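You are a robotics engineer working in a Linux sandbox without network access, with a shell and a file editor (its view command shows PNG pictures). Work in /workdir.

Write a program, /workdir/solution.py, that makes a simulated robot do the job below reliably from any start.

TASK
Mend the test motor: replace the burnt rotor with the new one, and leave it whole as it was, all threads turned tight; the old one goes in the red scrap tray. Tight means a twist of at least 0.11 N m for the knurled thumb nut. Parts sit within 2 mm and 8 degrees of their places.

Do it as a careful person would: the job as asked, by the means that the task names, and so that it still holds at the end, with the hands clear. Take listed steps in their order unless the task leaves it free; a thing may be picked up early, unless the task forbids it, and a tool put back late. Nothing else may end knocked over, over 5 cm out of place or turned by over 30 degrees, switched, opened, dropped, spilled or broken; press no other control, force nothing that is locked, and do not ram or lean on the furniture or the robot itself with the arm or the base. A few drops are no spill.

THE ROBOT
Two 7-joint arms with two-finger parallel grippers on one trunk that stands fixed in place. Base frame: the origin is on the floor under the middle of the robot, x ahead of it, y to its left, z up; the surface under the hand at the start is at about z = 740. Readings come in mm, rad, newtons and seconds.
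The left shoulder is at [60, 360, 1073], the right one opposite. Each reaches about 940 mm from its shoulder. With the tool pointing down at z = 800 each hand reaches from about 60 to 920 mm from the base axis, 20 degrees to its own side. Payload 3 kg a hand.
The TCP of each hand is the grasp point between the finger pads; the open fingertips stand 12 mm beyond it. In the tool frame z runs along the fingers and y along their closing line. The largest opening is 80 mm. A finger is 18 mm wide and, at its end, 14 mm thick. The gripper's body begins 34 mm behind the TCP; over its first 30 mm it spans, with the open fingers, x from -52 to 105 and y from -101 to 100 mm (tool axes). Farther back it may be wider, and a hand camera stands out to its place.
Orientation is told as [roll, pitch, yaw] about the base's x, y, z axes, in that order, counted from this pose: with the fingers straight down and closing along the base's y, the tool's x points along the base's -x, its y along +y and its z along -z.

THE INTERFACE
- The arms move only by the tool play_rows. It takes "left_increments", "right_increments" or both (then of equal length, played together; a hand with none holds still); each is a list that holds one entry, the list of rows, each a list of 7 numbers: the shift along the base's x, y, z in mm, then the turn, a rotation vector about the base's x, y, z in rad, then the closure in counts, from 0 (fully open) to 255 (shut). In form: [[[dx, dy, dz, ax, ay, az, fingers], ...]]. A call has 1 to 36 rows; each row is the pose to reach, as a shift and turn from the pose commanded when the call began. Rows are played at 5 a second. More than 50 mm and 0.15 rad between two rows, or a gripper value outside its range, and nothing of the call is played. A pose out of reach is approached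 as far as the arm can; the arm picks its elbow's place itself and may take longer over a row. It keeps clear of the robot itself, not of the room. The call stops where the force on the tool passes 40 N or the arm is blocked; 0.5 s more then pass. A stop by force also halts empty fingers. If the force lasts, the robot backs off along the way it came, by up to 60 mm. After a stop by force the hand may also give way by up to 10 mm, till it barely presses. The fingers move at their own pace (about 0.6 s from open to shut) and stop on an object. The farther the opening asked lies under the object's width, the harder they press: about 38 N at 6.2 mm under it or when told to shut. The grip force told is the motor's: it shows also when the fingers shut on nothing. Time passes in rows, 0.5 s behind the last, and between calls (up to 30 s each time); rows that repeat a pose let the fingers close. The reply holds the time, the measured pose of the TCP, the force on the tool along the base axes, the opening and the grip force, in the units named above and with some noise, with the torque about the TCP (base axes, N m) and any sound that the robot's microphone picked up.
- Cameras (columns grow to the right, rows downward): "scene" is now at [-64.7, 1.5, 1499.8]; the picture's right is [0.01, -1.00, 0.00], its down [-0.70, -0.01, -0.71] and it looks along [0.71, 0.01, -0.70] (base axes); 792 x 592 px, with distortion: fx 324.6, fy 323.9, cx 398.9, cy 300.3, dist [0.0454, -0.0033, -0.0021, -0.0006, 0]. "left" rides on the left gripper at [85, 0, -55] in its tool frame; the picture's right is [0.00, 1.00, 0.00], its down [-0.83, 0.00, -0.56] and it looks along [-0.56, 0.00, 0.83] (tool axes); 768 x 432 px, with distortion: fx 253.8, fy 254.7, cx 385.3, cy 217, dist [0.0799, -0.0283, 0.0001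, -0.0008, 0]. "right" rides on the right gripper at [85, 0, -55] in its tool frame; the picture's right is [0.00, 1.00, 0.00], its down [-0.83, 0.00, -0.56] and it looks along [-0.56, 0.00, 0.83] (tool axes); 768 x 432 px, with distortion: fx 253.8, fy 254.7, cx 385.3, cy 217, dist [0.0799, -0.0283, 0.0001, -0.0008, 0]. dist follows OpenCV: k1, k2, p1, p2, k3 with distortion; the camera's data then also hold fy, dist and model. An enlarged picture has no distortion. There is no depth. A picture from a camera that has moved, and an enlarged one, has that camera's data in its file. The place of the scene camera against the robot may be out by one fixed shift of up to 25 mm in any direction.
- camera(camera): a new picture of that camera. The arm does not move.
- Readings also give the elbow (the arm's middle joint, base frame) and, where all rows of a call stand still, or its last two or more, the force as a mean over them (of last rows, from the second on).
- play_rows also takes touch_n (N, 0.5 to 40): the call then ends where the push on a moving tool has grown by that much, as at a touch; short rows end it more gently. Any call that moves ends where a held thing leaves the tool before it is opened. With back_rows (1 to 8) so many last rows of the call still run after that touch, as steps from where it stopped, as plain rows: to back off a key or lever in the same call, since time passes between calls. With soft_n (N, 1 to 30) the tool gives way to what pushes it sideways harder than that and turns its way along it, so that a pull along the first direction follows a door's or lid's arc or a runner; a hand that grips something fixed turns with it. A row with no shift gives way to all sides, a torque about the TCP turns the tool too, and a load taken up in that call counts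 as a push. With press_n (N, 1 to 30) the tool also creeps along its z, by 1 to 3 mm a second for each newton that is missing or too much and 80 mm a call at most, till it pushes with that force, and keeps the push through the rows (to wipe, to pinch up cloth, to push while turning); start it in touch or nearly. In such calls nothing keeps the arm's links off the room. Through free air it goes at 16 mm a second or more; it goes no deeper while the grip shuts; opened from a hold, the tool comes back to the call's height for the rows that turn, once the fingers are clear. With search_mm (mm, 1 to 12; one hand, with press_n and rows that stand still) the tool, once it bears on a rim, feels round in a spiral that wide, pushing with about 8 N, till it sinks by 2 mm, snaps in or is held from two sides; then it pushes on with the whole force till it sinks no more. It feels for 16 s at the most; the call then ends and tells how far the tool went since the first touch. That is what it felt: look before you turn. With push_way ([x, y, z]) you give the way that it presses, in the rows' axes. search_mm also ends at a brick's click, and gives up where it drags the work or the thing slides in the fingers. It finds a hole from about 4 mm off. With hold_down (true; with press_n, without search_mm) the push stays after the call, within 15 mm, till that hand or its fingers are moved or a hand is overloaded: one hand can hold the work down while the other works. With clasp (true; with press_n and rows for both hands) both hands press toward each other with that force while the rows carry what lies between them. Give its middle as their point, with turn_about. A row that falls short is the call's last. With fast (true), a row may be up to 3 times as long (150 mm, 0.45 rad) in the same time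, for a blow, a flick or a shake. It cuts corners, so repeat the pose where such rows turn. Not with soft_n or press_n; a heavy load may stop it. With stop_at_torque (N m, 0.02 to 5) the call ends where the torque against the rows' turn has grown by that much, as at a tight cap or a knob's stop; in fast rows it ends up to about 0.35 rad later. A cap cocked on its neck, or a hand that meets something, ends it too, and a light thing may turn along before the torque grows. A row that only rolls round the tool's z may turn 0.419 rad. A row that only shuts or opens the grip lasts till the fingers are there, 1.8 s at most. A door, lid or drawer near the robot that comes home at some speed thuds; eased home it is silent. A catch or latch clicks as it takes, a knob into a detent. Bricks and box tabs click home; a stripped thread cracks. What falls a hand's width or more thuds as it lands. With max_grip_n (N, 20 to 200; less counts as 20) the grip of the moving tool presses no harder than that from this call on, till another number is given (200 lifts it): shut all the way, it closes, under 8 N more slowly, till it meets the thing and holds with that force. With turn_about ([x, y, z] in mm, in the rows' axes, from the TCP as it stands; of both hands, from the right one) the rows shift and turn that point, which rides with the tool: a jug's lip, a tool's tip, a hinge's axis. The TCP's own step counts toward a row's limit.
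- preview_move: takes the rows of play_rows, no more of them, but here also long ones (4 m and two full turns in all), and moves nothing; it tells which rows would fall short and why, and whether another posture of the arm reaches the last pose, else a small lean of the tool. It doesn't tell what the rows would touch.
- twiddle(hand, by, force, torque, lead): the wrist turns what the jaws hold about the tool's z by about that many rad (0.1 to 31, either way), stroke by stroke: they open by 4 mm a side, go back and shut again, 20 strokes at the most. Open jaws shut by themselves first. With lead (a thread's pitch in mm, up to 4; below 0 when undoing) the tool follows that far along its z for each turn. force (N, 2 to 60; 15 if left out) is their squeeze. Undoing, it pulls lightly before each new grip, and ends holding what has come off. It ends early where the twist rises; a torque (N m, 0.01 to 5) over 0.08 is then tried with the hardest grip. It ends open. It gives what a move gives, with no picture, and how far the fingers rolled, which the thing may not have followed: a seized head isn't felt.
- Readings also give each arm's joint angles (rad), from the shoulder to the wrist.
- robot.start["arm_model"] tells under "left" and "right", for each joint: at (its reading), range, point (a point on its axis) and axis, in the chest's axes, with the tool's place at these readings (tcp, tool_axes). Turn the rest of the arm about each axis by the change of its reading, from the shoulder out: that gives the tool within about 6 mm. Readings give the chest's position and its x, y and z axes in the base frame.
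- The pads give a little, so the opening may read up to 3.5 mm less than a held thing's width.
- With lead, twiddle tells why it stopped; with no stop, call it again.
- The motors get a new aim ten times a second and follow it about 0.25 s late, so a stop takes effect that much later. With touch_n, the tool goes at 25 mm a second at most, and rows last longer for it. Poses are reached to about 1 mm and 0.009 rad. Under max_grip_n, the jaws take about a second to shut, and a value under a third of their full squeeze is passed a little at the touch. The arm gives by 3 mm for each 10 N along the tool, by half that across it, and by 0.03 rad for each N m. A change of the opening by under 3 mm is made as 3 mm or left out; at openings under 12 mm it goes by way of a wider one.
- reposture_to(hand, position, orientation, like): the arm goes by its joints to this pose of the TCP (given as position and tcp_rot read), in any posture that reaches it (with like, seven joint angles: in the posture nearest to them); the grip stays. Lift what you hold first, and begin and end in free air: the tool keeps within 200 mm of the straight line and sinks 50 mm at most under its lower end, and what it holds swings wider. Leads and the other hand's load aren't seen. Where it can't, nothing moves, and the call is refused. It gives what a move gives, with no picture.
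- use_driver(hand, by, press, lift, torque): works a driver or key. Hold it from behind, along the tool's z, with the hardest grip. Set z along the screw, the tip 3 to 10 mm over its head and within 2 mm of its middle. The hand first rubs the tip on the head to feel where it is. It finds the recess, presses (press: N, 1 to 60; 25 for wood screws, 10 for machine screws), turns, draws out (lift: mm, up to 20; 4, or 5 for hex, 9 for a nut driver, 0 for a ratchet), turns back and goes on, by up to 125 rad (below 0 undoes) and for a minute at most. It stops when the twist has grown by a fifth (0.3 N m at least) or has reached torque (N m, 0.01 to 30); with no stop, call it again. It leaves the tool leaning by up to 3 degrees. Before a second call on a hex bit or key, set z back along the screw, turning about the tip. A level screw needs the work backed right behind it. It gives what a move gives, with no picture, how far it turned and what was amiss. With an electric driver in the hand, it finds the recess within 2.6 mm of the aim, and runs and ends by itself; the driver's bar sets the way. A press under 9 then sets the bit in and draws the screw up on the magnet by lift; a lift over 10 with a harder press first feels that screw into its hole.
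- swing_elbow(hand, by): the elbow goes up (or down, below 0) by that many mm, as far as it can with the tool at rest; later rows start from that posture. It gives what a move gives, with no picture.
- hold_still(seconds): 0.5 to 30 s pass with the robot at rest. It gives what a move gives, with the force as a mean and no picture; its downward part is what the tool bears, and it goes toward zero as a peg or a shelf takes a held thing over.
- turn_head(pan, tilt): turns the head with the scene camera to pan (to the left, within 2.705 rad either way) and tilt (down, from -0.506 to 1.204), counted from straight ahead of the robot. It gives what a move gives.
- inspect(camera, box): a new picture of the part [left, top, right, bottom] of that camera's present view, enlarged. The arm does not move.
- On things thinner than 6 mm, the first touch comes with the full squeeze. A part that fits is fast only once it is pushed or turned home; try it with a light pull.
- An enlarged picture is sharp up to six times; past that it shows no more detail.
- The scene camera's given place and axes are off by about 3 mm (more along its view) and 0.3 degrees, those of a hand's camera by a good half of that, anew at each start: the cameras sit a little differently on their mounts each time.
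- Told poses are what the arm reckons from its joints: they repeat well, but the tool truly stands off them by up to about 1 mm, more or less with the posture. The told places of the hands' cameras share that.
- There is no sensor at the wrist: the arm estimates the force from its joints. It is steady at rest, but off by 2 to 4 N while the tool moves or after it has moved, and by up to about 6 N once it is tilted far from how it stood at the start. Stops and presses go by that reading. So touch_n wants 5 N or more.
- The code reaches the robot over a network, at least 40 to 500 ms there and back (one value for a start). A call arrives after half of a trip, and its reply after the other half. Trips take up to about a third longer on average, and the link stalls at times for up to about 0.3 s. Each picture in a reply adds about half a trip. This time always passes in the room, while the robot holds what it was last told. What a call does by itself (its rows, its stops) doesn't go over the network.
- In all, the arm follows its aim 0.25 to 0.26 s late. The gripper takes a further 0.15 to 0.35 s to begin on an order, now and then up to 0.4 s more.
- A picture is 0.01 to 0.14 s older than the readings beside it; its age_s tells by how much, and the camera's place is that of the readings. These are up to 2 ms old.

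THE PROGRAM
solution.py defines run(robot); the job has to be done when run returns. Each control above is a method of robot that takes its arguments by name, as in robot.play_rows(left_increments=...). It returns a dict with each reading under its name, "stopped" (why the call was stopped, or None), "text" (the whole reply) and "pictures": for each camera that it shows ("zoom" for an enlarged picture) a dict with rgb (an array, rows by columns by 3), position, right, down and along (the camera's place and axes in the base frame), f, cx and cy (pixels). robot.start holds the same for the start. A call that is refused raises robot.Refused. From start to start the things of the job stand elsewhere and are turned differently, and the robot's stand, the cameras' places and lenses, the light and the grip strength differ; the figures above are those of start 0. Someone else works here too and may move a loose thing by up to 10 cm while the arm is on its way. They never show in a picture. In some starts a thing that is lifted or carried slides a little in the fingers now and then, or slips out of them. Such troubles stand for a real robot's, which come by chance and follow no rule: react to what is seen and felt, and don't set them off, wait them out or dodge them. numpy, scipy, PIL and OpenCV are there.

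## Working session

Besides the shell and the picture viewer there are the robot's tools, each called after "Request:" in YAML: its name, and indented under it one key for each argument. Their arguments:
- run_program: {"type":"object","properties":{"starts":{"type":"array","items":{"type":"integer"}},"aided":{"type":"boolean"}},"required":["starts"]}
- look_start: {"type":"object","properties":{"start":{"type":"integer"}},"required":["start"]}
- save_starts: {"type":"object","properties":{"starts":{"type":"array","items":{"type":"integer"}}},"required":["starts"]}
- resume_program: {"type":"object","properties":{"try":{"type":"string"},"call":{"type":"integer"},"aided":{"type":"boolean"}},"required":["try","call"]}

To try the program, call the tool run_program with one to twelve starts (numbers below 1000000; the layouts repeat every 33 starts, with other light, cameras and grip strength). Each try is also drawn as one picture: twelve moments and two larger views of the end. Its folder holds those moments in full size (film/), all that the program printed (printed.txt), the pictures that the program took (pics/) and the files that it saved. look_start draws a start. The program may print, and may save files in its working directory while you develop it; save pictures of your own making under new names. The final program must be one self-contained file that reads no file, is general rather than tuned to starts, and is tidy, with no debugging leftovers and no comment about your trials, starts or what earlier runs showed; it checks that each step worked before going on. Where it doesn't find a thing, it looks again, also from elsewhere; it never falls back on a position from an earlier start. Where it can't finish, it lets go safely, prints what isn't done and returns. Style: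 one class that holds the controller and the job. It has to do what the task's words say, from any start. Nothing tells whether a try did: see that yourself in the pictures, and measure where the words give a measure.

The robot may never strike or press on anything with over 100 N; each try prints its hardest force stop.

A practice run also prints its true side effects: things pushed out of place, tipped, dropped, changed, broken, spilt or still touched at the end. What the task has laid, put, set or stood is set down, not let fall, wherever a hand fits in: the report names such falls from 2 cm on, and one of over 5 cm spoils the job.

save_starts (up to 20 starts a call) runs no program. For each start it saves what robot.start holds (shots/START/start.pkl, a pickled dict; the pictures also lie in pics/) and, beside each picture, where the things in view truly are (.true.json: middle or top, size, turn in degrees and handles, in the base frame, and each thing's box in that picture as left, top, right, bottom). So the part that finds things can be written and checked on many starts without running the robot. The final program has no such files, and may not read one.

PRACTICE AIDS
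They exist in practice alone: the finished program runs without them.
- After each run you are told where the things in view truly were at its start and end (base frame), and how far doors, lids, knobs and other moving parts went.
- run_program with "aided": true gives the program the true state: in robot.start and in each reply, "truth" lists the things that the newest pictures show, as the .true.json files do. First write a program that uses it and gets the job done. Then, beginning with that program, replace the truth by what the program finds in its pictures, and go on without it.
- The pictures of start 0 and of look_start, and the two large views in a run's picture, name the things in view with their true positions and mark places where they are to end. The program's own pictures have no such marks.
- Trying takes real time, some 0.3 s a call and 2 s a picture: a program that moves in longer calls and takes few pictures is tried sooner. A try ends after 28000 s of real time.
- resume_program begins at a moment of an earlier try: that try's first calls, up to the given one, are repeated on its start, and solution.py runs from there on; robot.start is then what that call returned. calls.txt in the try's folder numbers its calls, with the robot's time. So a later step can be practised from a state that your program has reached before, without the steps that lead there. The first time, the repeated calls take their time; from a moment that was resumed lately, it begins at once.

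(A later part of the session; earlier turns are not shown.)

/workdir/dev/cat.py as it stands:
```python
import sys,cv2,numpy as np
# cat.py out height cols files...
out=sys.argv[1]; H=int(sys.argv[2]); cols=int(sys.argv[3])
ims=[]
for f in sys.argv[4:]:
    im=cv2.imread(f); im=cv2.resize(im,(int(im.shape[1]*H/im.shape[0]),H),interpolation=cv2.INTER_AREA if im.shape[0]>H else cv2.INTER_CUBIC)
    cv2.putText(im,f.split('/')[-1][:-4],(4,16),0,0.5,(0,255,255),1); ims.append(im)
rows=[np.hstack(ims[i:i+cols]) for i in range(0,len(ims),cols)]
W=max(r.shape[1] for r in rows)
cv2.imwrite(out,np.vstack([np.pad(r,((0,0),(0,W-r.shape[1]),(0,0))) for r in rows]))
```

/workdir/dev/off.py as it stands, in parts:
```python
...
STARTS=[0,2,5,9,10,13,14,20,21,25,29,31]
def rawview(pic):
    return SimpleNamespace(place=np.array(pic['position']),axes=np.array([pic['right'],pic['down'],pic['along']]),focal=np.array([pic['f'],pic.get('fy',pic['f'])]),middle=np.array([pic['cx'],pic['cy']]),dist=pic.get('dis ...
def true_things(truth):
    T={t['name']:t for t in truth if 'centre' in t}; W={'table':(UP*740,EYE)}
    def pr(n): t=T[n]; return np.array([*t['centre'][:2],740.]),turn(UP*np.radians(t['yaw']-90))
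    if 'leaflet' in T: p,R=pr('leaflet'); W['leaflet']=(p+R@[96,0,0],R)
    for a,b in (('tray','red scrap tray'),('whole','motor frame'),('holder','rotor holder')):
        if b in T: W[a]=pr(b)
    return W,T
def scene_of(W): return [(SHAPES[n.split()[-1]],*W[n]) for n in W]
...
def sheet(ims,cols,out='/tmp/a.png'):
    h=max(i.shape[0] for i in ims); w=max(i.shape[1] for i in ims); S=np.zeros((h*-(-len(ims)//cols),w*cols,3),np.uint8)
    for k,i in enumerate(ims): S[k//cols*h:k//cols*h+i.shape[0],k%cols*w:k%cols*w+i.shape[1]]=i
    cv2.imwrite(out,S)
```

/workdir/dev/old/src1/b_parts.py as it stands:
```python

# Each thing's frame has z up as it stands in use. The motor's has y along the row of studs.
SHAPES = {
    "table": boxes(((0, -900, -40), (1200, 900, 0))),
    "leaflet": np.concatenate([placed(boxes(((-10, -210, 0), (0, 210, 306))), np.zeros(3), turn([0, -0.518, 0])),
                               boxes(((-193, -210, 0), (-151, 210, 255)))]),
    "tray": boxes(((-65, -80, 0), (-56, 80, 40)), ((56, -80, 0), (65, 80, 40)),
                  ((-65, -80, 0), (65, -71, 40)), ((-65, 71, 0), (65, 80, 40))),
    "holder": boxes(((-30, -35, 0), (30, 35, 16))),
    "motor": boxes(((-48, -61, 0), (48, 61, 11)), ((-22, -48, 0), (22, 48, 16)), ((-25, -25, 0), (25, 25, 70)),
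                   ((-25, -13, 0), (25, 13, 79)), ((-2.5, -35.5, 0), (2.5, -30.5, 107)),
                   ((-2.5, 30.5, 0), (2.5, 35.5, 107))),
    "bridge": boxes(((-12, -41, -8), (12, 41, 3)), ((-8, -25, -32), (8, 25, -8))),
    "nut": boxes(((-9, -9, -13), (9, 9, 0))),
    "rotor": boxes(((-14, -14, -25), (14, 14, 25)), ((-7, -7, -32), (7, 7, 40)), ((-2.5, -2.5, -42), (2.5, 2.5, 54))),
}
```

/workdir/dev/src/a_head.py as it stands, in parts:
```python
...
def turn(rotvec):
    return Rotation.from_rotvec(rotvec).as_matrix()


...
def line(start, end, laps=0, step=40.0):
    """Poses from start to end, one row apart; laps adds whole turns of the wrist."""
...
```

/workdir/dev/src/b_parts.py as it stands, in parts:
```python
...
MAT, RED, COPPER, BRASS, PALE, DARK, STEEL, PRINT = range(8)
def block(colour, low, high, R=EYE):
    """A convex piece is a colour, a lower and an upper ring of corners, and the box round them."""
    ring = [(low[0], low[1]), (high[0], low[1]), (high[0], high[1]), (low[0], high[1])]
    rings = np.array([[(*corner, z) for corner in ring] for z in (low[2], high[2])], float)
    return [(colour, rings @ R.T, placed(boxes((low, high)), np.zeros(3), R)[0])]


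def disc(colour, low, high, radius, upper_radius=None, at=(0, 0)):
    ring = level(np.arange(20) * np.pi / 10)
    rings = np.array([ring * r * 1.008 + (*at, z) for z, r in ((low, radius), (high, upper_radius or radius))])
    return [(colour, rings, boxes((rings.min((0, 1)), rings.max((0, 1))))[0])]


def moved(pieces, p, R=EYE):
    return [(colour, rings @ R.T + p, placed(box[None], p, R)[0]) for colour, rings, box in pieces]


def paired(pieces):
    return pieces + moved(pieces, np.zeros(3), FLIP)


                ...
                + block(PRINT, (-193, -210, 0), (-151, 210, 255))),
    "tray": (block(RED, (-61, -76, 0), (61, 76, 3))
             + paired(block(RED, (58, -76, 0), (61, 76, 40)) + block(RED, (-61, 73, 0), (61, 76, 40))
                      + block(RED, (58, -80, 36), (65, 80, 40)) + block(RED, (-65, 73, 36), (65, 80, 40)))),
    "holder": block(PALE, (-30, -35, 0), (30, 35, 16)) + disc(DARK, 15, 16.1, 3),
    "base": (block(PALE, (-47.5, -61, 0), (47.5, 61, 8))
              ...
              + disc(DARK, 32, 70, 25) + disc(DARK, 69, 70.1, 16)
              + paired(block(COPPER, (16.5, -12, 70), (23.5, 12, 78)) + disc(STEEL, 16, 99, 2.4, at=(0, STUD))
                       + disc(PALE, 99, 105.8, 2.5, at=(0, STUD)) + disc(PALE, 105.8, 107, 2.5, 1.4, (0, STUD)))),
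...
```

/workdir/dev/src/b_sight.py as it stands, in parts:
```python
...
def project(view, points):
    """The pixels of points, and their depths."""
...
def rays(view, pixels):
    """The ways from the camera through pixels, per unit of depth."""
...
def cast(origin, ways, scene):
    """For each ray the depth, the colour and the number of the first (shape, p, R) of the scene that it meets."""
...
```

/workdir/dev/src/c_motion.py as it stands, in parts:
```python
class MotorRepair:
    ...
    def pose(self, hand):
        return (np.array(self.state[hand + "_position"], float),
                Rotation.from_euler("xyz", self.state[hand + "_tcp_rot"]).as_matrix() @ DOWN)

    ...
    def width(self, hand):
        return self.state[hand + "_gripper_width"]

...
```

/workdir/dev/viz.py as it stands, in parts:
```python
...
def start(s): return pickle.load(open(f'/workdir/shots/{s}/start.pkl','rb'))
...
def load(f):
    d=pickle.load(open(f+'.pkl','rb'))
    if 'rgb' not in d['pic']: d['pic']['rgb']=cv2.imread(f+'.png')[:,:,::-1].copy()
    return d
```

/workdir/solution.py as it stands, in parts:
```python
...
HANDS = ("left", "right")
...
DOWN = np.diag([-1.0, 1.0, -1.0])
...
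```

View /tmp/a.png

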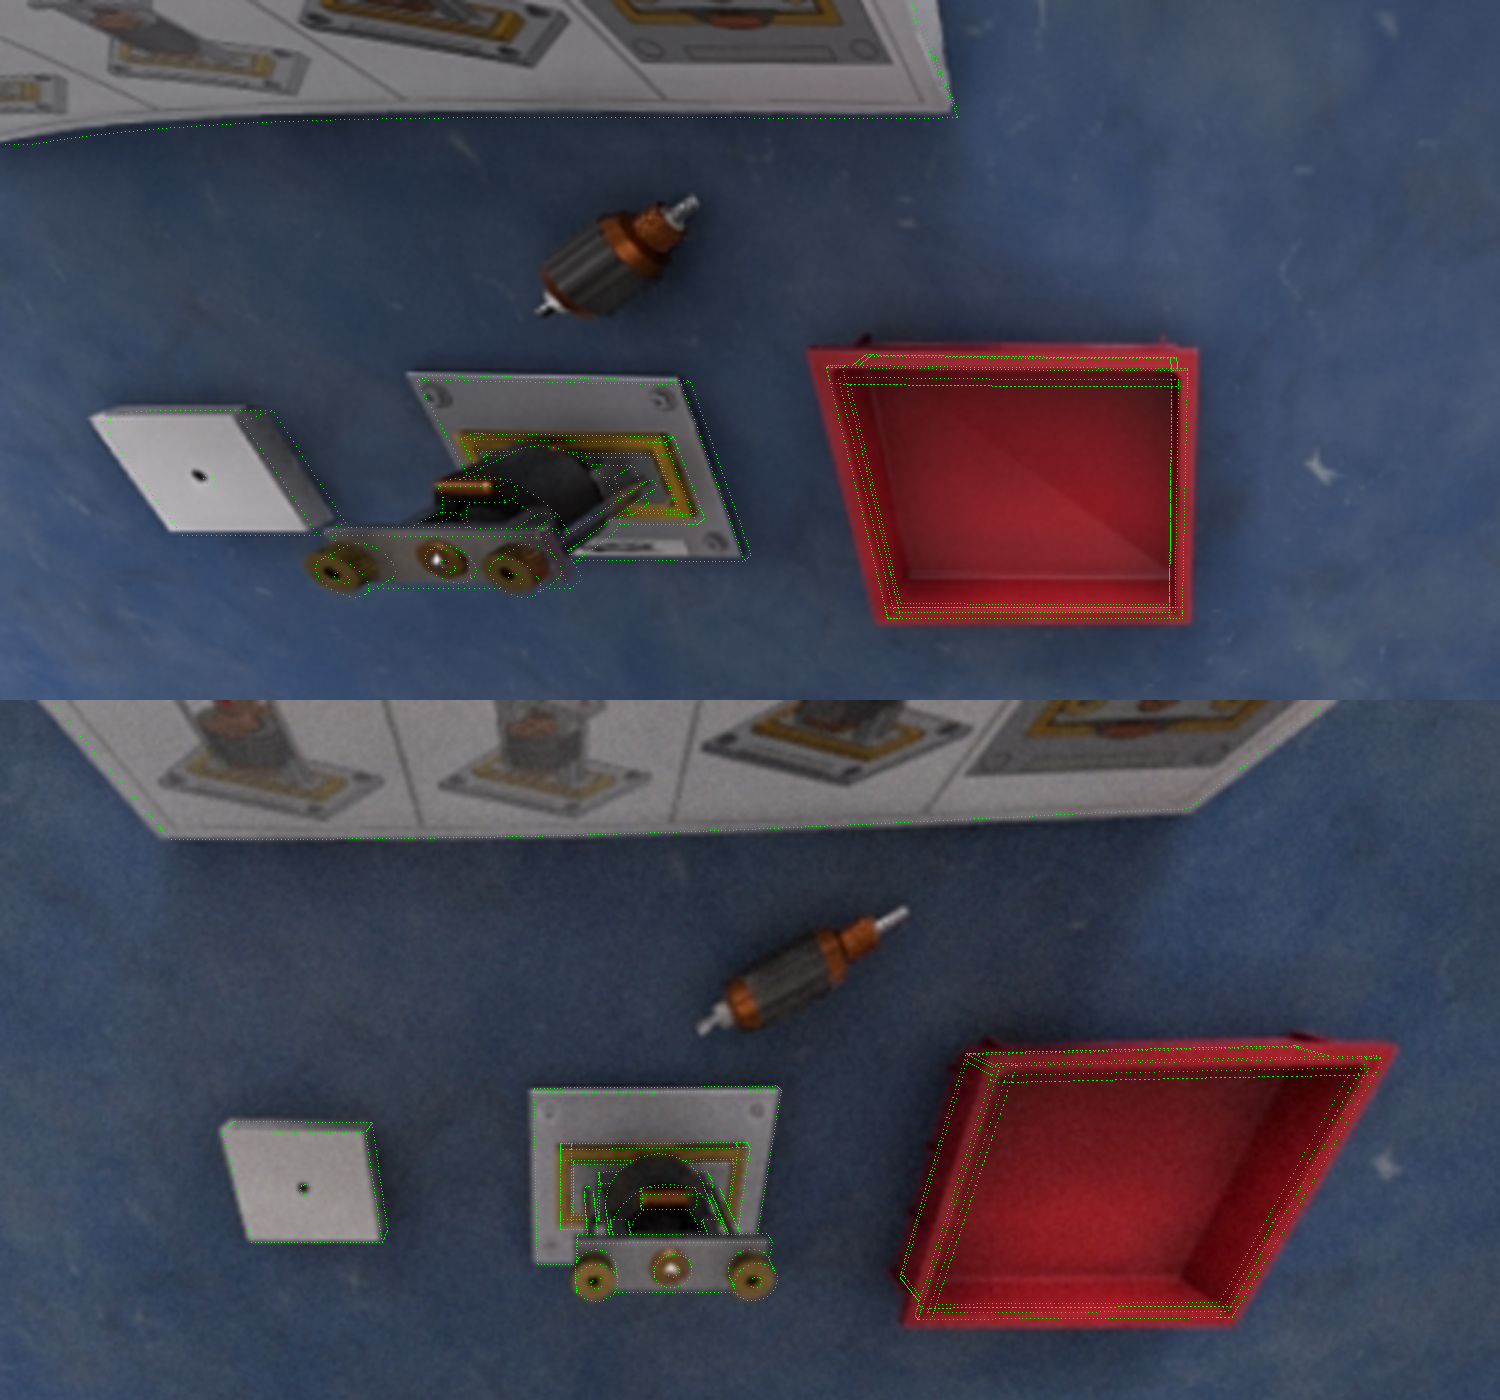

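View /tmp/b.png

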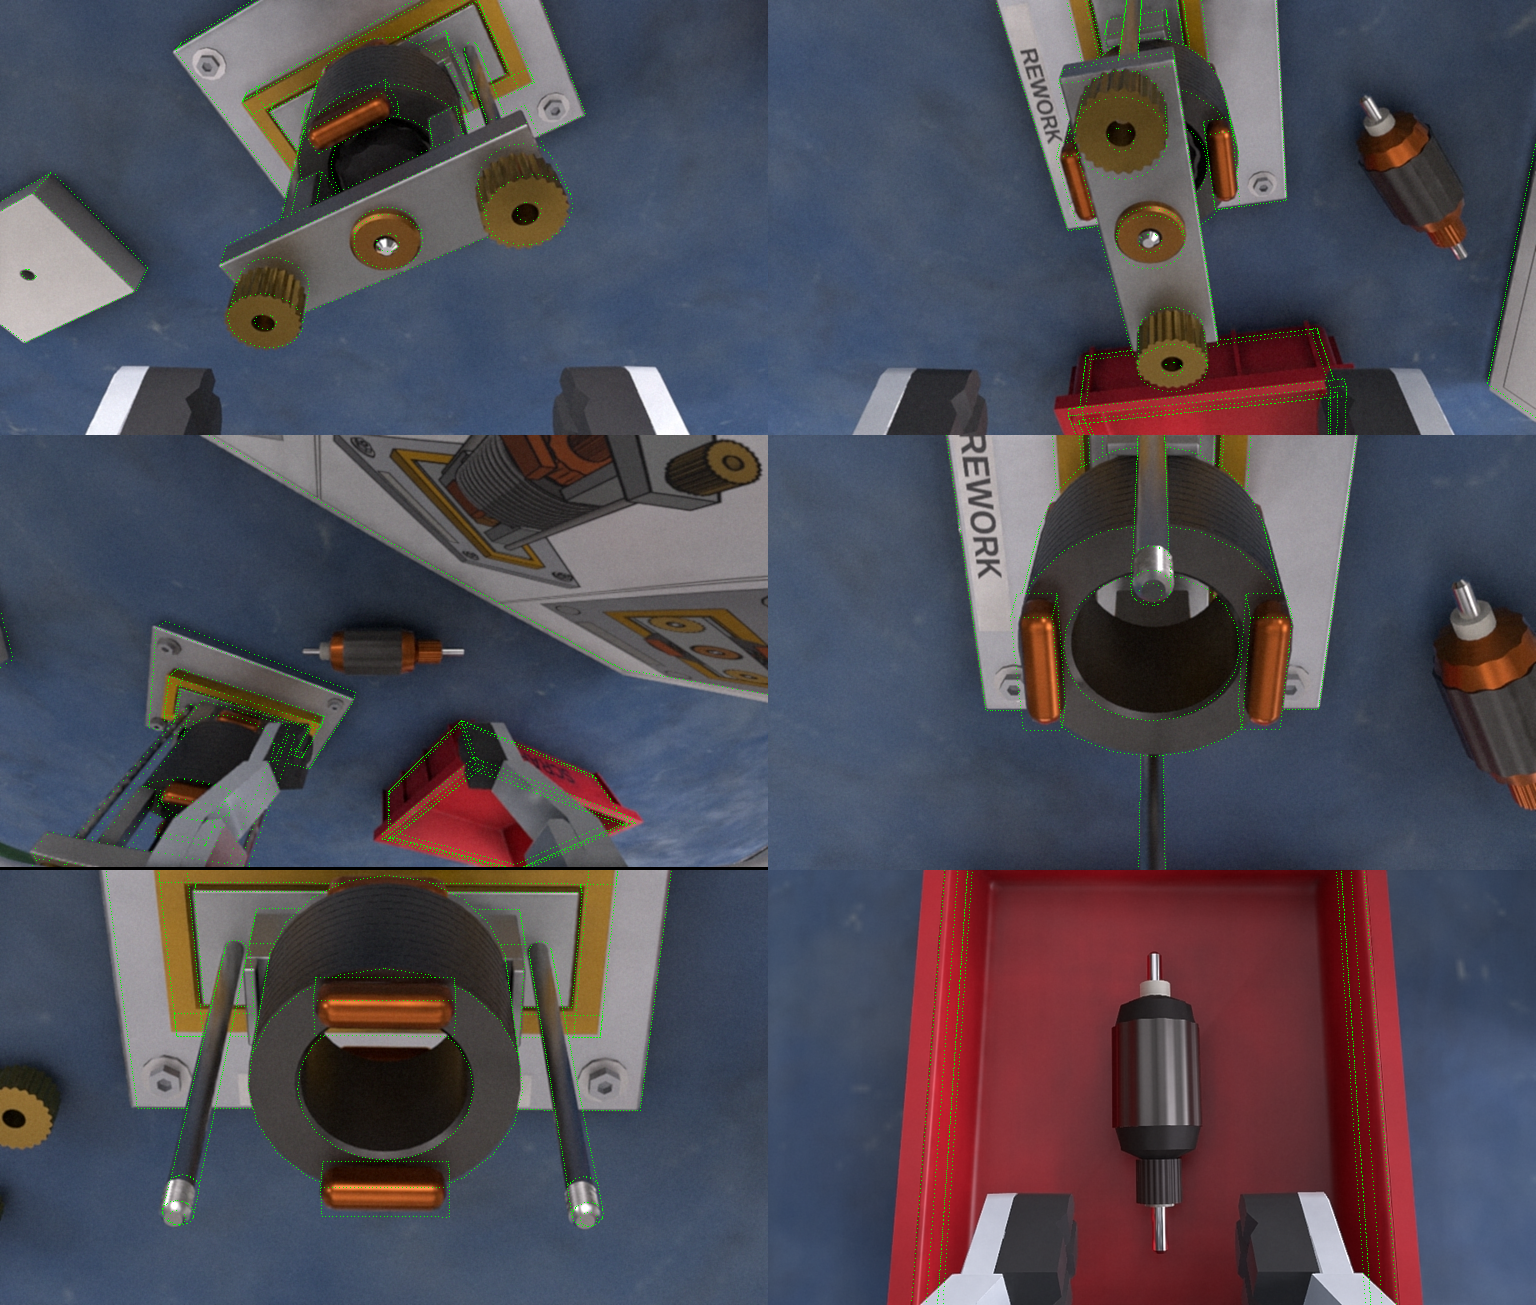

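```bash
cd /workdir/dev; python - <<'EOF'
s=open('src/b_parts.py').read()
a=s.index('    "tray": ('); b=s.index('    "holder"')
s=s[:a]+'''    "tray": (block(RED, (-65, -80, 0), (65, 80, 3))
             + paired(block(RED, (60, -80, 0), (65, 80, 40)) + block(RED, (-65, 75, 0), (65, 80, 40))
                      + block(RED, (60, -86, 35), (71, 86, 40)) + block(RED, (-71, 75, 35), (71, 86, 40)))),
'''+s[b:]
s=s.replace('paired(block(COPPER, (16.5, -12, 70), (23.5, 12, 78)) + disc','paired(moved(disc(COPPER, -10.5, 10.5, 3.3), np.array([20.5, 0, 75.5]), turn([np.pi / 2, 0, 0]))\n                       + disc')
open('src/b_parts.py','w').write(s)
EOF
cat > t2.py <<'EOF'
from off import *
names='MAT RED COPPER BRASS PALE DARK STEEL PRINT'.split()
def feat(rgb):
    L=np.log(cv2.GaussianBlur(rgb.astype(np.float32),(0,0),1)+6); return np.dstack([L[...,0]-L[...,2],L[...,1]-(L[...,0]+L[...,2])/2,L.mean(-1)])
img=np.full((900,1500,3),255,np.uint8); cols=[(255,0,0),(0,0,255),(0,128,255),(0,200,200),(160,160,160),(0,0,0),(200,0,200),(0,160,0)]
for s in STARTS:
    W={}
    for f in ('sl','sr'): W.update(true_things(viz.load(f'/workdir/runs/014_start{s}/{f}')['truth'])[0])
    ref={}
    for f in ('sl','sr','m0','m1'):
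        d=viz.load(f'/workdir/runs/014_start{s}/{f}'); v=rawview(d['pic']); F=feat(v.rgb)[:280:2,::2]; h,w=F.shape[:2]
        px=np.dstack(np.meshgrid(np.arange(w),np.arange(h))).reshape(-1,2)*2.
        dep,col,wh=cast(v.place,rays(v,px),scene_of(W)); P=v.place+rays(v,px)*np.minimum(dep,1e4)[:,None]
        col[(abs(P[:,1])>450)|(P[:,0]>1050)]=9; col=col.reshape(h,w)
        m=np.median(F[col==0],0); ref.setdefault(d['hand'],m)
        o=f'{s} {f} mat {m}'
        for c in range(7):
            k=cv2.erode((col==c).astype(np.uint8),np.ones((3,3)))>0 if f[0]=='m' or c in(0,1,4) else col==c
            if k.sum()>5:
                x=F[k]-ref[d['hand']]
                if c in(1,2,3,4,5): o+=f' {names[c]} {np.median(x,0)}'
                for a in x[np.random.permutation(len(x))[:60]]:
                    cv2.circle(img,(int(200+a[0]*380),int(180-a[1]*250)),1,cols[c],-1)
                    cv2.circle(img,(int(200+a[0]*380),int(650-a[2]*160)),1,cols[c],-1)
        if f in('sl','m0'): print(o)
for u in np.arange(-.5,3.1,.5): cv2.line(img,(int(200+u*380),0),(int(200+u*380),900),(200,220,200)); cv2.putText(img,str(u),(int(200+u*380),20),0,.5,(0,0,0))
for u in np.arange(-1,.6,.25): cv2.line(img,(0,int(180-u*250)),(1500,int(180-u*250)),(200,220,200)); cv2.putText(img,str(u),(0,int(180-u*250)),0,.5,(0,0,0))
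for u in np.arange(-1.5,1.1,.5): cv2.line(img,(0,int(650-u*160)),(1500,int(650-u*160)),(220,200,200)); cv2.putText(img,str(u),(0,int(650-u*160)),0,.5,(0,0,0))
cv2.imwrite('/tmp/a.png',img)
EOF
python t2.py; python cat.py /tmp/b.png 290 3 /workdir/runs/014_start{0,2,5,9,10,13,14,20,21,25,29,31}/m0.png
```

```text
0 sl mat [-0.48 -0.04  4.4 ] RED [ 1.59 -0.67 -0.42] COPPER [ 1.22  0.03 -0.36] BRASS [ 1.3   0.19 -0.4 ] PALE [0.48 0.01 0.2 ] DARK [ 0.47 -0.01 -0.87]
0 m0 mat [-0.36 -0.03  4.43] COPPER [ 1.54  0.15 -0.08] BRASS [1.37 0.25 0.  ] PALE [0.44 0.01 0.54] DARK [ 0.51  0.01 -0.5 ]
2 sl mat [-0.44 -0.03  4.6 ] RED [ 1.6  -0.67 -0.34] COPPER [ 1.28  0.04 -0.43] BRASS [ 1.26  0.18 -0.26] PALE [0.49 0.01 0.19] DARK [ 0.58 -0.01 -0.9 ]
2 m0 mat [-0.4  -0.01  4.74] COPPER [ 1.48  0.09 -0.15] BRASS [ 1.42  0.25 -0.05] PALE [0.48 0.01 0.42] DARK [ 0.53  0.   -0.46]
5 sl mat [-0.42 -0.05  4.63] RED [ 1.51 -0.61 -0.36] COPPER [ 1.22  0.04 -0.09] BRASS [ 1.24  0.19 -0.07] PALE [0.48 0.02 0.5 ] DARK [ 0.53  0.   -0.73]
5 m0 mat [-0.41 -0.05  4.71] RED [ 1.61 -0.87 -0.68] COPPER [ 1.53  0.11 -0.16] BRASS [ 1.39  0.27 -0.2 ] PALE [0.46 0.02 0.46] DARK [ 0.52  0.   -0.51]
9 sl mat [-0.52 -0.02  4.58] RED [ 1.55 -0.63 -0.43] COPPER [ 1.36  0.04 -0.29] BRASS [ 1.34  0.21 -0.24] PALE [0.51 0.01 0.23] DARK [ 0.57 -0.01 -1.  ]
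9 m0 mat [-0.48 -0.03  4.79] COPPER [1.57 0.11 0.01] BRASS [1.45 0.24 0.05] PALE [0.5  0.01 0.52] DARK [ 0.55  0.   -0.45]
10 sl mat [-0.3  -0.01  4.44] RED [ 1.49 -0.56 -0.35] COPPER [ 1.35  0.05 -0.43] BRASS [ 1.25  0.16 -0.34] PALE [0.49 0.01 0.26] DARK [ 0.61 -0.02 -0.96]
10 m0 mat [-0.24 -0.01  4.46] RED [ 1.33 -0.47 -0.09] COPPER [ 1.59  0.16 -0.08] BRASS [ 1.35  0.22 -0.11] PALE [0.49 0.   0.45] DARK [ 0.55  0.01 -0.65]
13 sl mat [-0.41 -0.05  4.62] RED [ 1.72 -0.75 -0.57] COPPER [ 1.25  0.05 -0.35] BRASS [ 1.37  0.21 -0.36] PALE [0.5  0.01 0.08] DARK [ 0.62 -0.01 -1.01]
13 m0 mat [-0.38 -0.04  4.64] COPPER [ 1.55  0.11 -0.17] BRASS [ 1.44  0.25 -0.13] PALE [0.48 0.01 0.41] DARK [ 0.55 -0.   -0.61]
14 sl mat [-0.41 -0.03  4.67] RED [ 1.71 -0.74 -0.42] COPPER [ 1.15  0.06 -0.26] BRASS [ 1.33  0.21 -0.26] PALE [0.51 0.01 0.19] DARK [ 0.59  0.   -0.78]
14 m0 mat [-0.39 -0.03  4.73] RED [ 1.61 -0.84 -0.89] COPPER [ 1.53  0.12 -0.11] BRASS [ 1.42  0.25 -0.04] PALE [0.48 0.01 0.43] DARK [ 0.56  0.   -0.51]
20 sl mat [-0.42 -0.01  4.56] RED [ 1.69 -0.73 -0.51] COPPER [ 1.25  0.06 -0.36] BRASS [ 1.36  0.22 -0.38] PALE [0.5  0.01 0.08] DARK [ 0.55 -0.01 -0.97]
20 m0 mat [-0.36 -0.01  4.72] COPPER [ 1.55  0.13 -0.21] BRASS [ 1.42  0.25 -0.18] PALE [0.46 0.01 0.32] DARK [ 0.54  0.   -0.71]
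21 sl mat [-0.37 -0.03  4.41] RED [ 1.62 -0.68 -0.47] COPPER [ 1.44  0.04 -0.64] BRASS [ 1.34  0.22 -0.43] PALE [0.47 0.01 0.18] DARK [ 0.5  -0.01 -1.01]
21 m0 mat [-0.26 -0.04  4.25] COPPER [ 1.62  0.16 -0.65] BRASS [ 1.43  0.26 -0.45] PALE [0.45 0.01 0.28] DARK [ 0.53  0.   -0.85]
25 sl mat [-0.48 -0.02  4.62] RED [ 1.48 -0.62 -0.3 ] COPPER [ 1.06  0.02 -0.41] BRASS [ 1.    0.12 -0.18] PALE [0.42 0.01 0.33] DARK [ 0.55 -0.   -0.94]
25 m0 mat [-0.4  -0.04  4.66] COPPER [ 1.53  0.12 -0.31] BRASS [ 1.4   0.26 -0.25] PALE [0.45 0.01 0.49] DARK [ 0.52  0.   -0.58]
29 sl mat [-0.33 -0.03  4.39] RED [ 1.59 -0.69 -0.41] COPPER [ 1.26  0.02 -0.52] BRASS [ 1.26  0.2  -0.4 ] PALE [0.46 0.01 0.16] DARK [ 0.5  -0.01 -1.02]
29 m0 mat [-0.41 -0.03  4.52] COPPER [ 1.52  0.15 -0.2 ] BRASS [1.37 0.24 0.06] PALE [0.45 0.01 0.62] DARK [ 0.51  0.   -0.55]
31 sl mat [-0.31 -0.03  4.51] RED [ 1.46 -0.57 -0.31] COPPER [ 1.16  0.04 -0.25] BRASS [ 1.14  0.15 -0.14] PALE [0.46 0.01 0.47] DARK [ 0.58 -0.   -0.85]
31 m0 mat [-0.31 -0.04  4.71] RED [ 1.58 -0.85 -0.74] COPPER [ 1.53  0.13 -0.01] BRASS [1.38 0.25 0.03] PALE [0.44 0.01 0.62] DARK [ 0.53  0.   -0.47]
```

View /tmp/a.png

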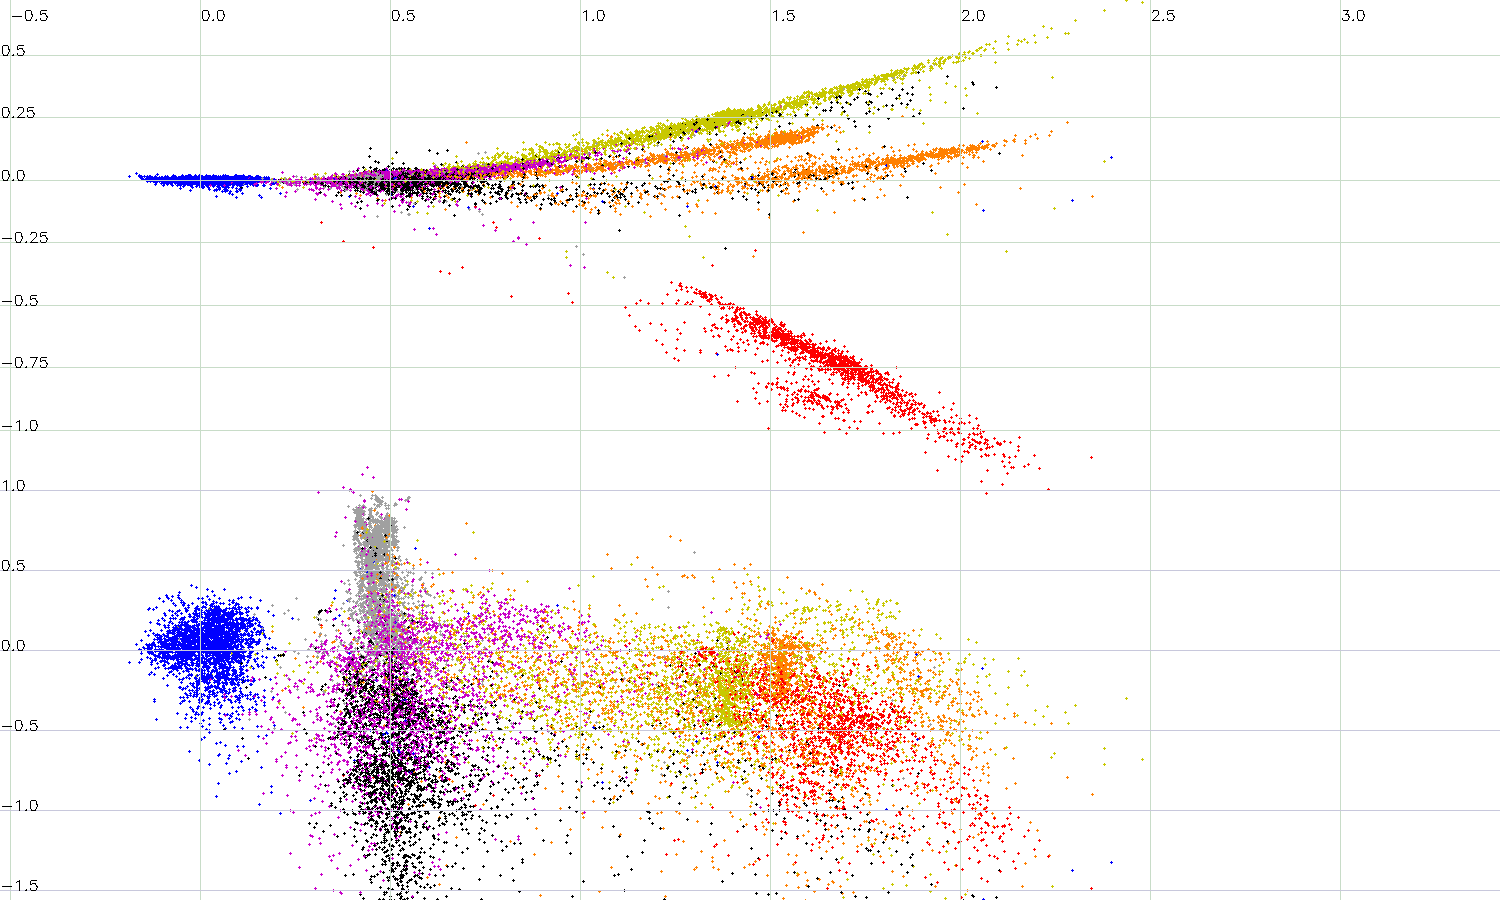

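View /tmp/b.png

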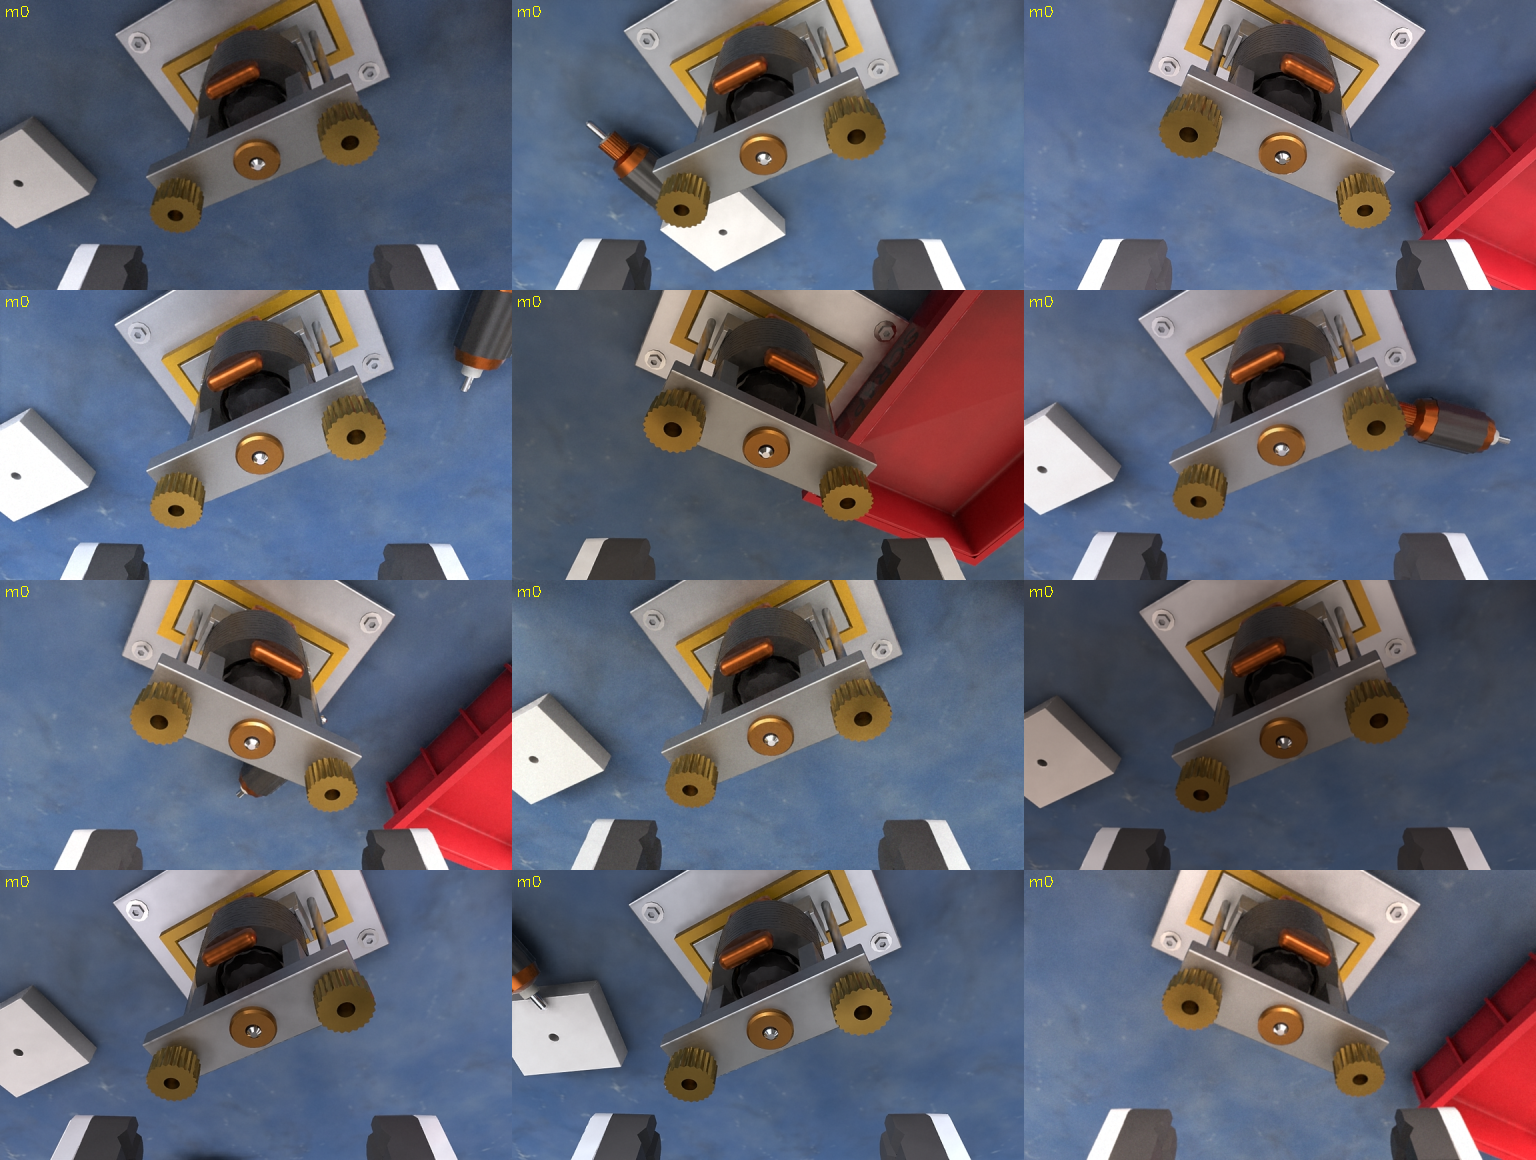

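```bash
cd /workdir/dev; cat > t3.py <<'EOF'
from off import *
from scipy.spatial.transform import Rotation
def pose(last,h): return np.array(last[h+'_position']),Rotation.from_euler('xyz',last[h+'_tcp_rot']).as_matrix()@DOWN
# mean picture of the pads, rectified onto the plane tool x=9
acc=[]
for s in STARTS:
    for f in ('fl','fr'):
        d=viz.load(f'/workdir/runs/014_start{s}/{f}'); v=rawview(d['pic']); h=d['hand']; p,R=pose(d['last'],h); w=d['last'][h+'_gripper_width']
        print(s,h,w,R.T@(v.place-p),R.T@v.axes[2],v.focal)
        for sg in (-1,1):
            y,z=np.meshgrid(np.arange(-8,24,.05),np.arange(16,-24,-.05))
            P=np.dstack([y*0+9,sg*(w/2+y),z])@R.T+p; px=project(v,P)[0].astype(np.float32)
            acc.append(cv2.remap(v.rgb,px[...,0],px[...,1],cv2.INTER_LINEAR)[:,:,::-1])
ims=[np.median(acc,0).astype(np.uint8),np.ascontiguousarray(acc[0])]
for im in ims:
    for y in range(-8,24,4): cv2.line(im,((y+8)*20,0),((y+8)*20,800),(0,255,255)); cv2.putText(im,str(y),((y+8)*20,12),0,.5,(0,255,255))
    for z in range(16,-24,-4): cv2.line(im,(0,(16-z)*20),(640,(16-z)*20),(0,255,255)); cv2.putText(im,str(z),(0,(16-z)*20),0,.5,(0,255,255))
sheet(ims,2)
EOF
python t3.py
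```

```text
0 left 60.1 [ 84.2    0.63 -55.5 ] [-0.56  0.    0.83] [775.7 775.7]
0 right 60.1 [ 85.3    0.43 -55.2 ] [-0.56  0.    0.83] [775.7 775.7]
2 left 60.0 [ 84.5   0.5 -55.5] [-0.56 -0.    0.83] [775.7 775.7]
2 right 60.0 [ 85.66   0.09 -54.44] [-0.57 -0.    0.83] [775.7 775.7]
5 left 60.1 [ 85.5   -0.56 -55.4 ] [-0.56 -0.    0.83] [775.7 775.7]
5 right 60.1 [ 84.2   0.  -55.2] [-0.56  0.    0.83] [775.7 775.7]
9 left 60.0 [ 85.19  -0.1  -55.47] [-0.56  0.    0.83] [775.7 775.7]
9 right 60.0 [ 85.05  -0.88 -54.61] [-0.57  0.    0.83] [775.7 775.7]
10 left 60.1 [ 84.71  -0.14 -55.93] [-0.56 -0.    0.83] [775.7 775.7]
10 right 60.1 [ 85.2   0.  -55.3] [-0.56 -0.    0.83] [775.7 775.7]
13 left 60.0 [ 84.6  -0.1 -55.4] [-0.56 -0.    0.83] [775.7 775.7]
13 right 60.0 [ 85.4    0.32 -55.1 ] [-0.56  0.    0.83] [775.7 775.7]
14 left 60.1 [ 85.41  -0.47 -55.43] [-0.56  0.    0.83] [775.7 775.7]
14 right 60.1 [ 84.9   0.  -55.3] [-0.56 -0.    0.83] [775.7 775.7]
20 left 60.0 [ 85.4    0.32 -55.8 ] [-0.56  0.    0.83] [775.7 775.7]
20 right 60.0 [ 85.7   -0.91 -54.7 ] [-0.56  0.    0.83] [775.7 775.7]
21 left 60.0 [ 84.61   0.04 -55.53] [-0.56 -0.    0.83] [775.7 775.7]
21 right 60.0 [ 85.25  -0.11 -54.71] [-0.56  0.    0.83] [775.7 775.7]
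25 left 60.0 [ 84.39   0.5  -55.87] [-0.56 -0.    0.83] [775.7 775.7]
25 right 60.0 [ 85.81  -0.01 -54.53] [-0.56  0.    0.83] [775.7 775.7]
29 left 60.1 [ 84.8  -0.5 -55.2] [-0.56  0.    0.83] [775.7 775.7]
29 right 60.1 [ 85.    -0.07 -55.1 ] [-0.56  0.    0.83] [775.7 775.7]
31 left 60.0 [ 85.19   0.14 -55.57] [-0.56 -0.    0.83] [775.7 775.7]
31 right 60.0 [ 85.3   -0.42 -55.1 ] [-0.56  0.    0.83] [775.7 775.7]
```

View /tmp/a.png

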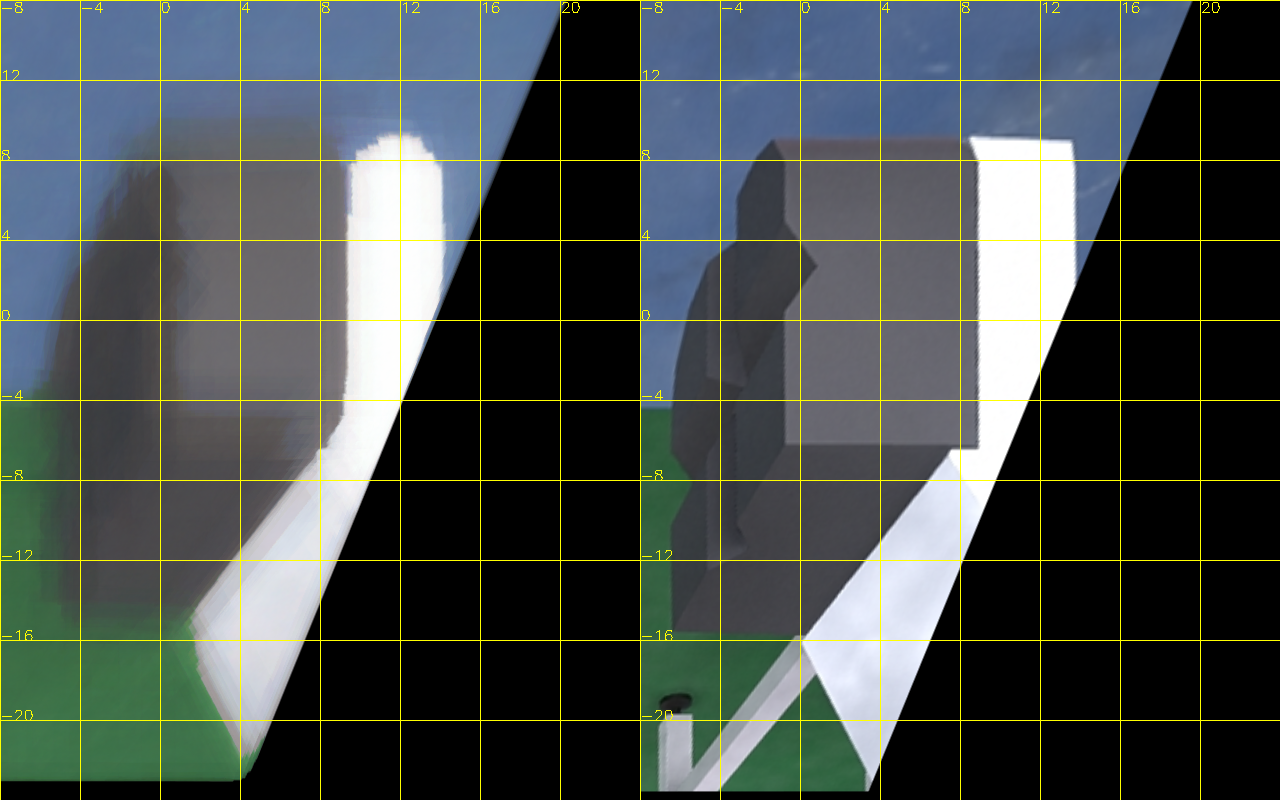

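```bash
cd /workdir/dev; cat > t4.py <<'EOF'
from off import *
from scipy.spatial.transform import Rotation
def pose(last,h): return np.array(last[h+'_position']),Rotation.from_euler('xyz',last[h+'_tcp_rot']).as_matrix()@DOWN
np.set_printoptions(precision=3)
for s in (0,2,5,9,20,25):
    st=viz.start(s)
    for h in HANDS:
        v=rawview(st['pictures'][h]); p,R=pose(st,h); print(s,h,'start',R.T@(v.place-p),R.T@v.axes[2],R.T@v.axes[0],v.focal,v.middle)
    for f in ('sl','fl','sr','fr','m0','m1','r','w'):
        d=viz.load(f'/workdir/runs/014_start{s}/{f}'); v=rawview(d['pic']); h=d['hand']; p,R=pose(d['last'],h); print('   ',f,h,R.T@(v.place-p),R.T@v.axes[2],R.T@v.axes[0])
EOF
python t4.py
```

```text
0 left start [ 84.501   0.331 -55.9  ] [-0.563  0.001  0.827] [ 0.001  1.    -0.001] [253.8 254.7] [385.3 217. ]
0 right start [ 85.401   0.144 -55.2  ] [-0.563  0.001  0.827] [ 0.001  1.    -0.001] [253.8 254.7] [385.3 217. ]
    sl left [ 84.202   0.832 -55.5  ] [-0.563  0.001  0.827] [ 0.001  1.    -0.   ]
    fl left [ 84.201   0.632 -55.5  ] [-0.563  0.     0.827] [ 0.     1.    -0.001]
    sr right [ 85.202   0.334 -55.201] [-0.563  0.003  0.826] [ 0.001  1.    -0.003]
    fr right [ 85.302   0.434 -55.201] [-0.563  0.003  0.826] [ 0.001  1.    -0.003]
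    m0 right [ 84.966  -1.284 -55.143] [-0.563  0.003  0.827] [-0.001  1.    -0.004]
    m1 right [ 85.234   0.603 -55.371] [-0.562 -0.     0.827] [0.001 1.    0.001]
    r right [ 85.438  -0.127 -55.343] [-0.562  0.001  0.827] [ 0.001  1.    -0.   ]
    w right [ 85.574  -0.166 -55.343] [-0.562  0.001  0.827] [ 0.001  1.    -0.   ]
2 left start [ 84.6  -0.2 -55.6] [-0.563 -0.002  0.826] [-0.     1.     0.002] [253.8 254.7] [385.3 217. ]
2 right start [ 85.3   0.  -55.1] [-0.562 -0.002  0.827] [-0.001  1.     0.002] [253.8 254.7] [385.3 217. ]
    sl left [ 84.4   0.6 -55.5] [-0.563 -0.001  0.827] [-0.     1.     0.001]
    fl left [ 84.5   0.5 -55.5] [-0.563 -0.001  0.827] [-0.     1.     0.001]
    sr right [ 85.664   0.091 -54.444] [-0.565 -0.     0.825] [-0.001  1.     0.   ]
    fr right [ 85.664   0.091 -54.444] [-0.565 -0.     0.825] [-0.001  1.     0.   ]
    m0 right [ 85.719  -0.013 -54.129] [-0.563 -0.001  0.827] [0.001 1.    0.003]
    m1 right [ 84.952   0.365 -55.169] [-0.56  -0.002  0.828] [-0.     1.     0.002]
    r right [ 85.389  -0.268 -54.395] [-0.564 -0.001  0.826] [-0.001  1.     0.001]
    w right [ 85.579  -0.37  -54.336] [-0.564 -0.001  0.826] [-0.001  1.     0.001]
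5 left start [ 85.388  -0.3   -55.871] [-0.562 -0.     0.827] [-0.001  1.    -0.   ] [253.8 254.7] [385.3 217. ]
5 right start [ 84.7  -0.1 -55.3] [-0.563  0.     0.827] [-0.  1. -0.] [253.8 254.7] [385.3 217. ]
    sl left [ 85.398  -0.859 -55.802] [-0.562  0.     0.827] [0.001 1.    0.   ]
    fl left [ 85.499  -0.56  -55.401] [-0.562 -0.     0.827] [0.    1.    0.001]
    sr right [ 84.3  -0.1 -55.3] [-0.563  0.     0.827] [-0.     1.    -0.001]
    fr right [ 84.2   0.  -55.2] [-0.563  0.     0.827] [-0.  1. -0.]
    m0 left [ 85.509  -0.376 -55.614] [-0.561  0.     0.828] [-0.001  1.    -0.001]
    m1 left [ 84.698  -0.384 -55.83 ] [-0.563 -0.001  0.826] [-0.  1.  0.]
    r left [ 85.676  -0.289 -56.002] [-0.563 -0.     0.827] [-0.001  1.     0.   ]
    w left [ 85.628  -0.201 -55.901] [-0.563 -0.     0.827] [-0.001  1.    -0.   ]
9 left start [ 85.7   0.  -55.7] [-0.564  0.001  0.826] [-0.001  1.    -0.001] [253.8 254.7] [385.3 217. ]
9 right start [ 84.8   -0.27 -55.7 ] [-0.564  0.001  0.826] [ 0.001  1.    -0.001] [253.8 254.7] [385.3 217. ]
    sl left [ 85.189  -0.1   -55.57 ] [-0.563  0.001  0.827] [ 0.     1.    -0.001]
    fl left [ 85.189  -0.1   -55.47 ] [-0.563  0.001  0.827] [ 0.     1.    -0.001]
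    sr right [ 85.053  -0.879 -54.613] [-0.565  0.003  0.825] [ 0.001  1.    -0.002]
    fr right [ 85.053  -0.879 -54.613] [-0.565  0.003  0.825] [ 0.001  1.    -0.002]
    m0 right [ 85.087  -0.629 -54.027] [-0.562  0.003  0.827] [ 0.003  1.    -0.001]
    m1 right [ 85.144   0.003 -55.3  ] [-0.563 -0.     0.827] [0.001 1.    0.001]
    r right [ 85.162   0.449 -55.166] [-0.561 -0.001  0.828] [-0.001  1.     0.001]
    w right [ 85.132   0.549 -55.07 ] [-0.561 -0.001  0.828] [-0.001  1.     0.001]
20 left start [ 85.313   0.518 -55.931] [-0.562  0.001  0.827] [-0.     1.    -0.001] [253.8 254.7] [385.3 217. ]
20 right start [ 85.4  -0.1 -55.3] [-0.562 -0.     0.827] [-0.001  1.    -0.001] [253.8 254.7] [385.3 217. ]
    sl left [ 85.401   0.318 -55.801] [-0.56   0.001  0.828] [-0.     1.    -0.001]
    fl left [ 85.401   0.318 -55.801] [-0.56   0.001  0.828] [-0.     1.    -0.001]
    sr right [ 85.7    -0.909 -54.698] [-0.562  0.002  0.827] [-0.001  1.    -0.003]
    fr right [ 85.7    -0.909 -54.698] [-0.562  0.002  0.827] [-0.001  1.    -0.003]
    m0 right [ 85.242  -0.513 -55.042] [-0.563  0.003  0.827] [ 0.002  1.    -0.002]
    m1 right [ 85.572   0.098 -55.6  ] [-0.562 -0.     0.827] [-0.001  1.    -0.001]
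    r right [ 85.183  -0.055 -55.556] [-0.562  0.003  0.827] [ 0.002  1.    -0.002]
    w right [ 85.235  -0.107 -55.676] [-0.562  0.003  0.827] [ 0.002  1.    -0.002]
25 left start [ 84.8   0.5 -55.8] [-0.563 -0.001  0.827] [-0.001  1.     0.001] [253.8 254.7] [385.3 217. ]
25 right start [ 85.5   0.1 -55.2] [-0.563 -0.002  0.826] [-0.001  1.     0.002] [253.8 254.7] [385.3 217. ]
    sl left [ 84.188   0.9   -55.868] [-0.562 -0.     0.827] [0.001 1.    0.001]
    fl left [ 84.388   0.5   -55.869] [-0.562 -0.001  0.827] [0.    1.    0.001]
    sr right [ 85.709  -0.009 -54.529] [-0.565  0.     0.825] [-0.001  1.    -0.001]
    fr right [ 85.809  -0.009 -54.529] [-0.565  0.     0.825] [-0.001  1.    -0.001]
    m0 right [ 85.516  -0.828 -55.071] [-0.562 -0.001  0.827] [0.    1.    0.001]
    m1 right [ 85.264   0.437 -55.301] [-0.562 -0.001  0.827] [0.    1.    0.001]
    r right [ 84.432  -0.625 -54.69 ] [-0.562  0.004  0.827] [ 0.002  1.    -0.003]
    w right [ 84.676  -0.427 -55.138] [-0.562  0.004  0.827] [ 0.002  1.    -0.004]
```

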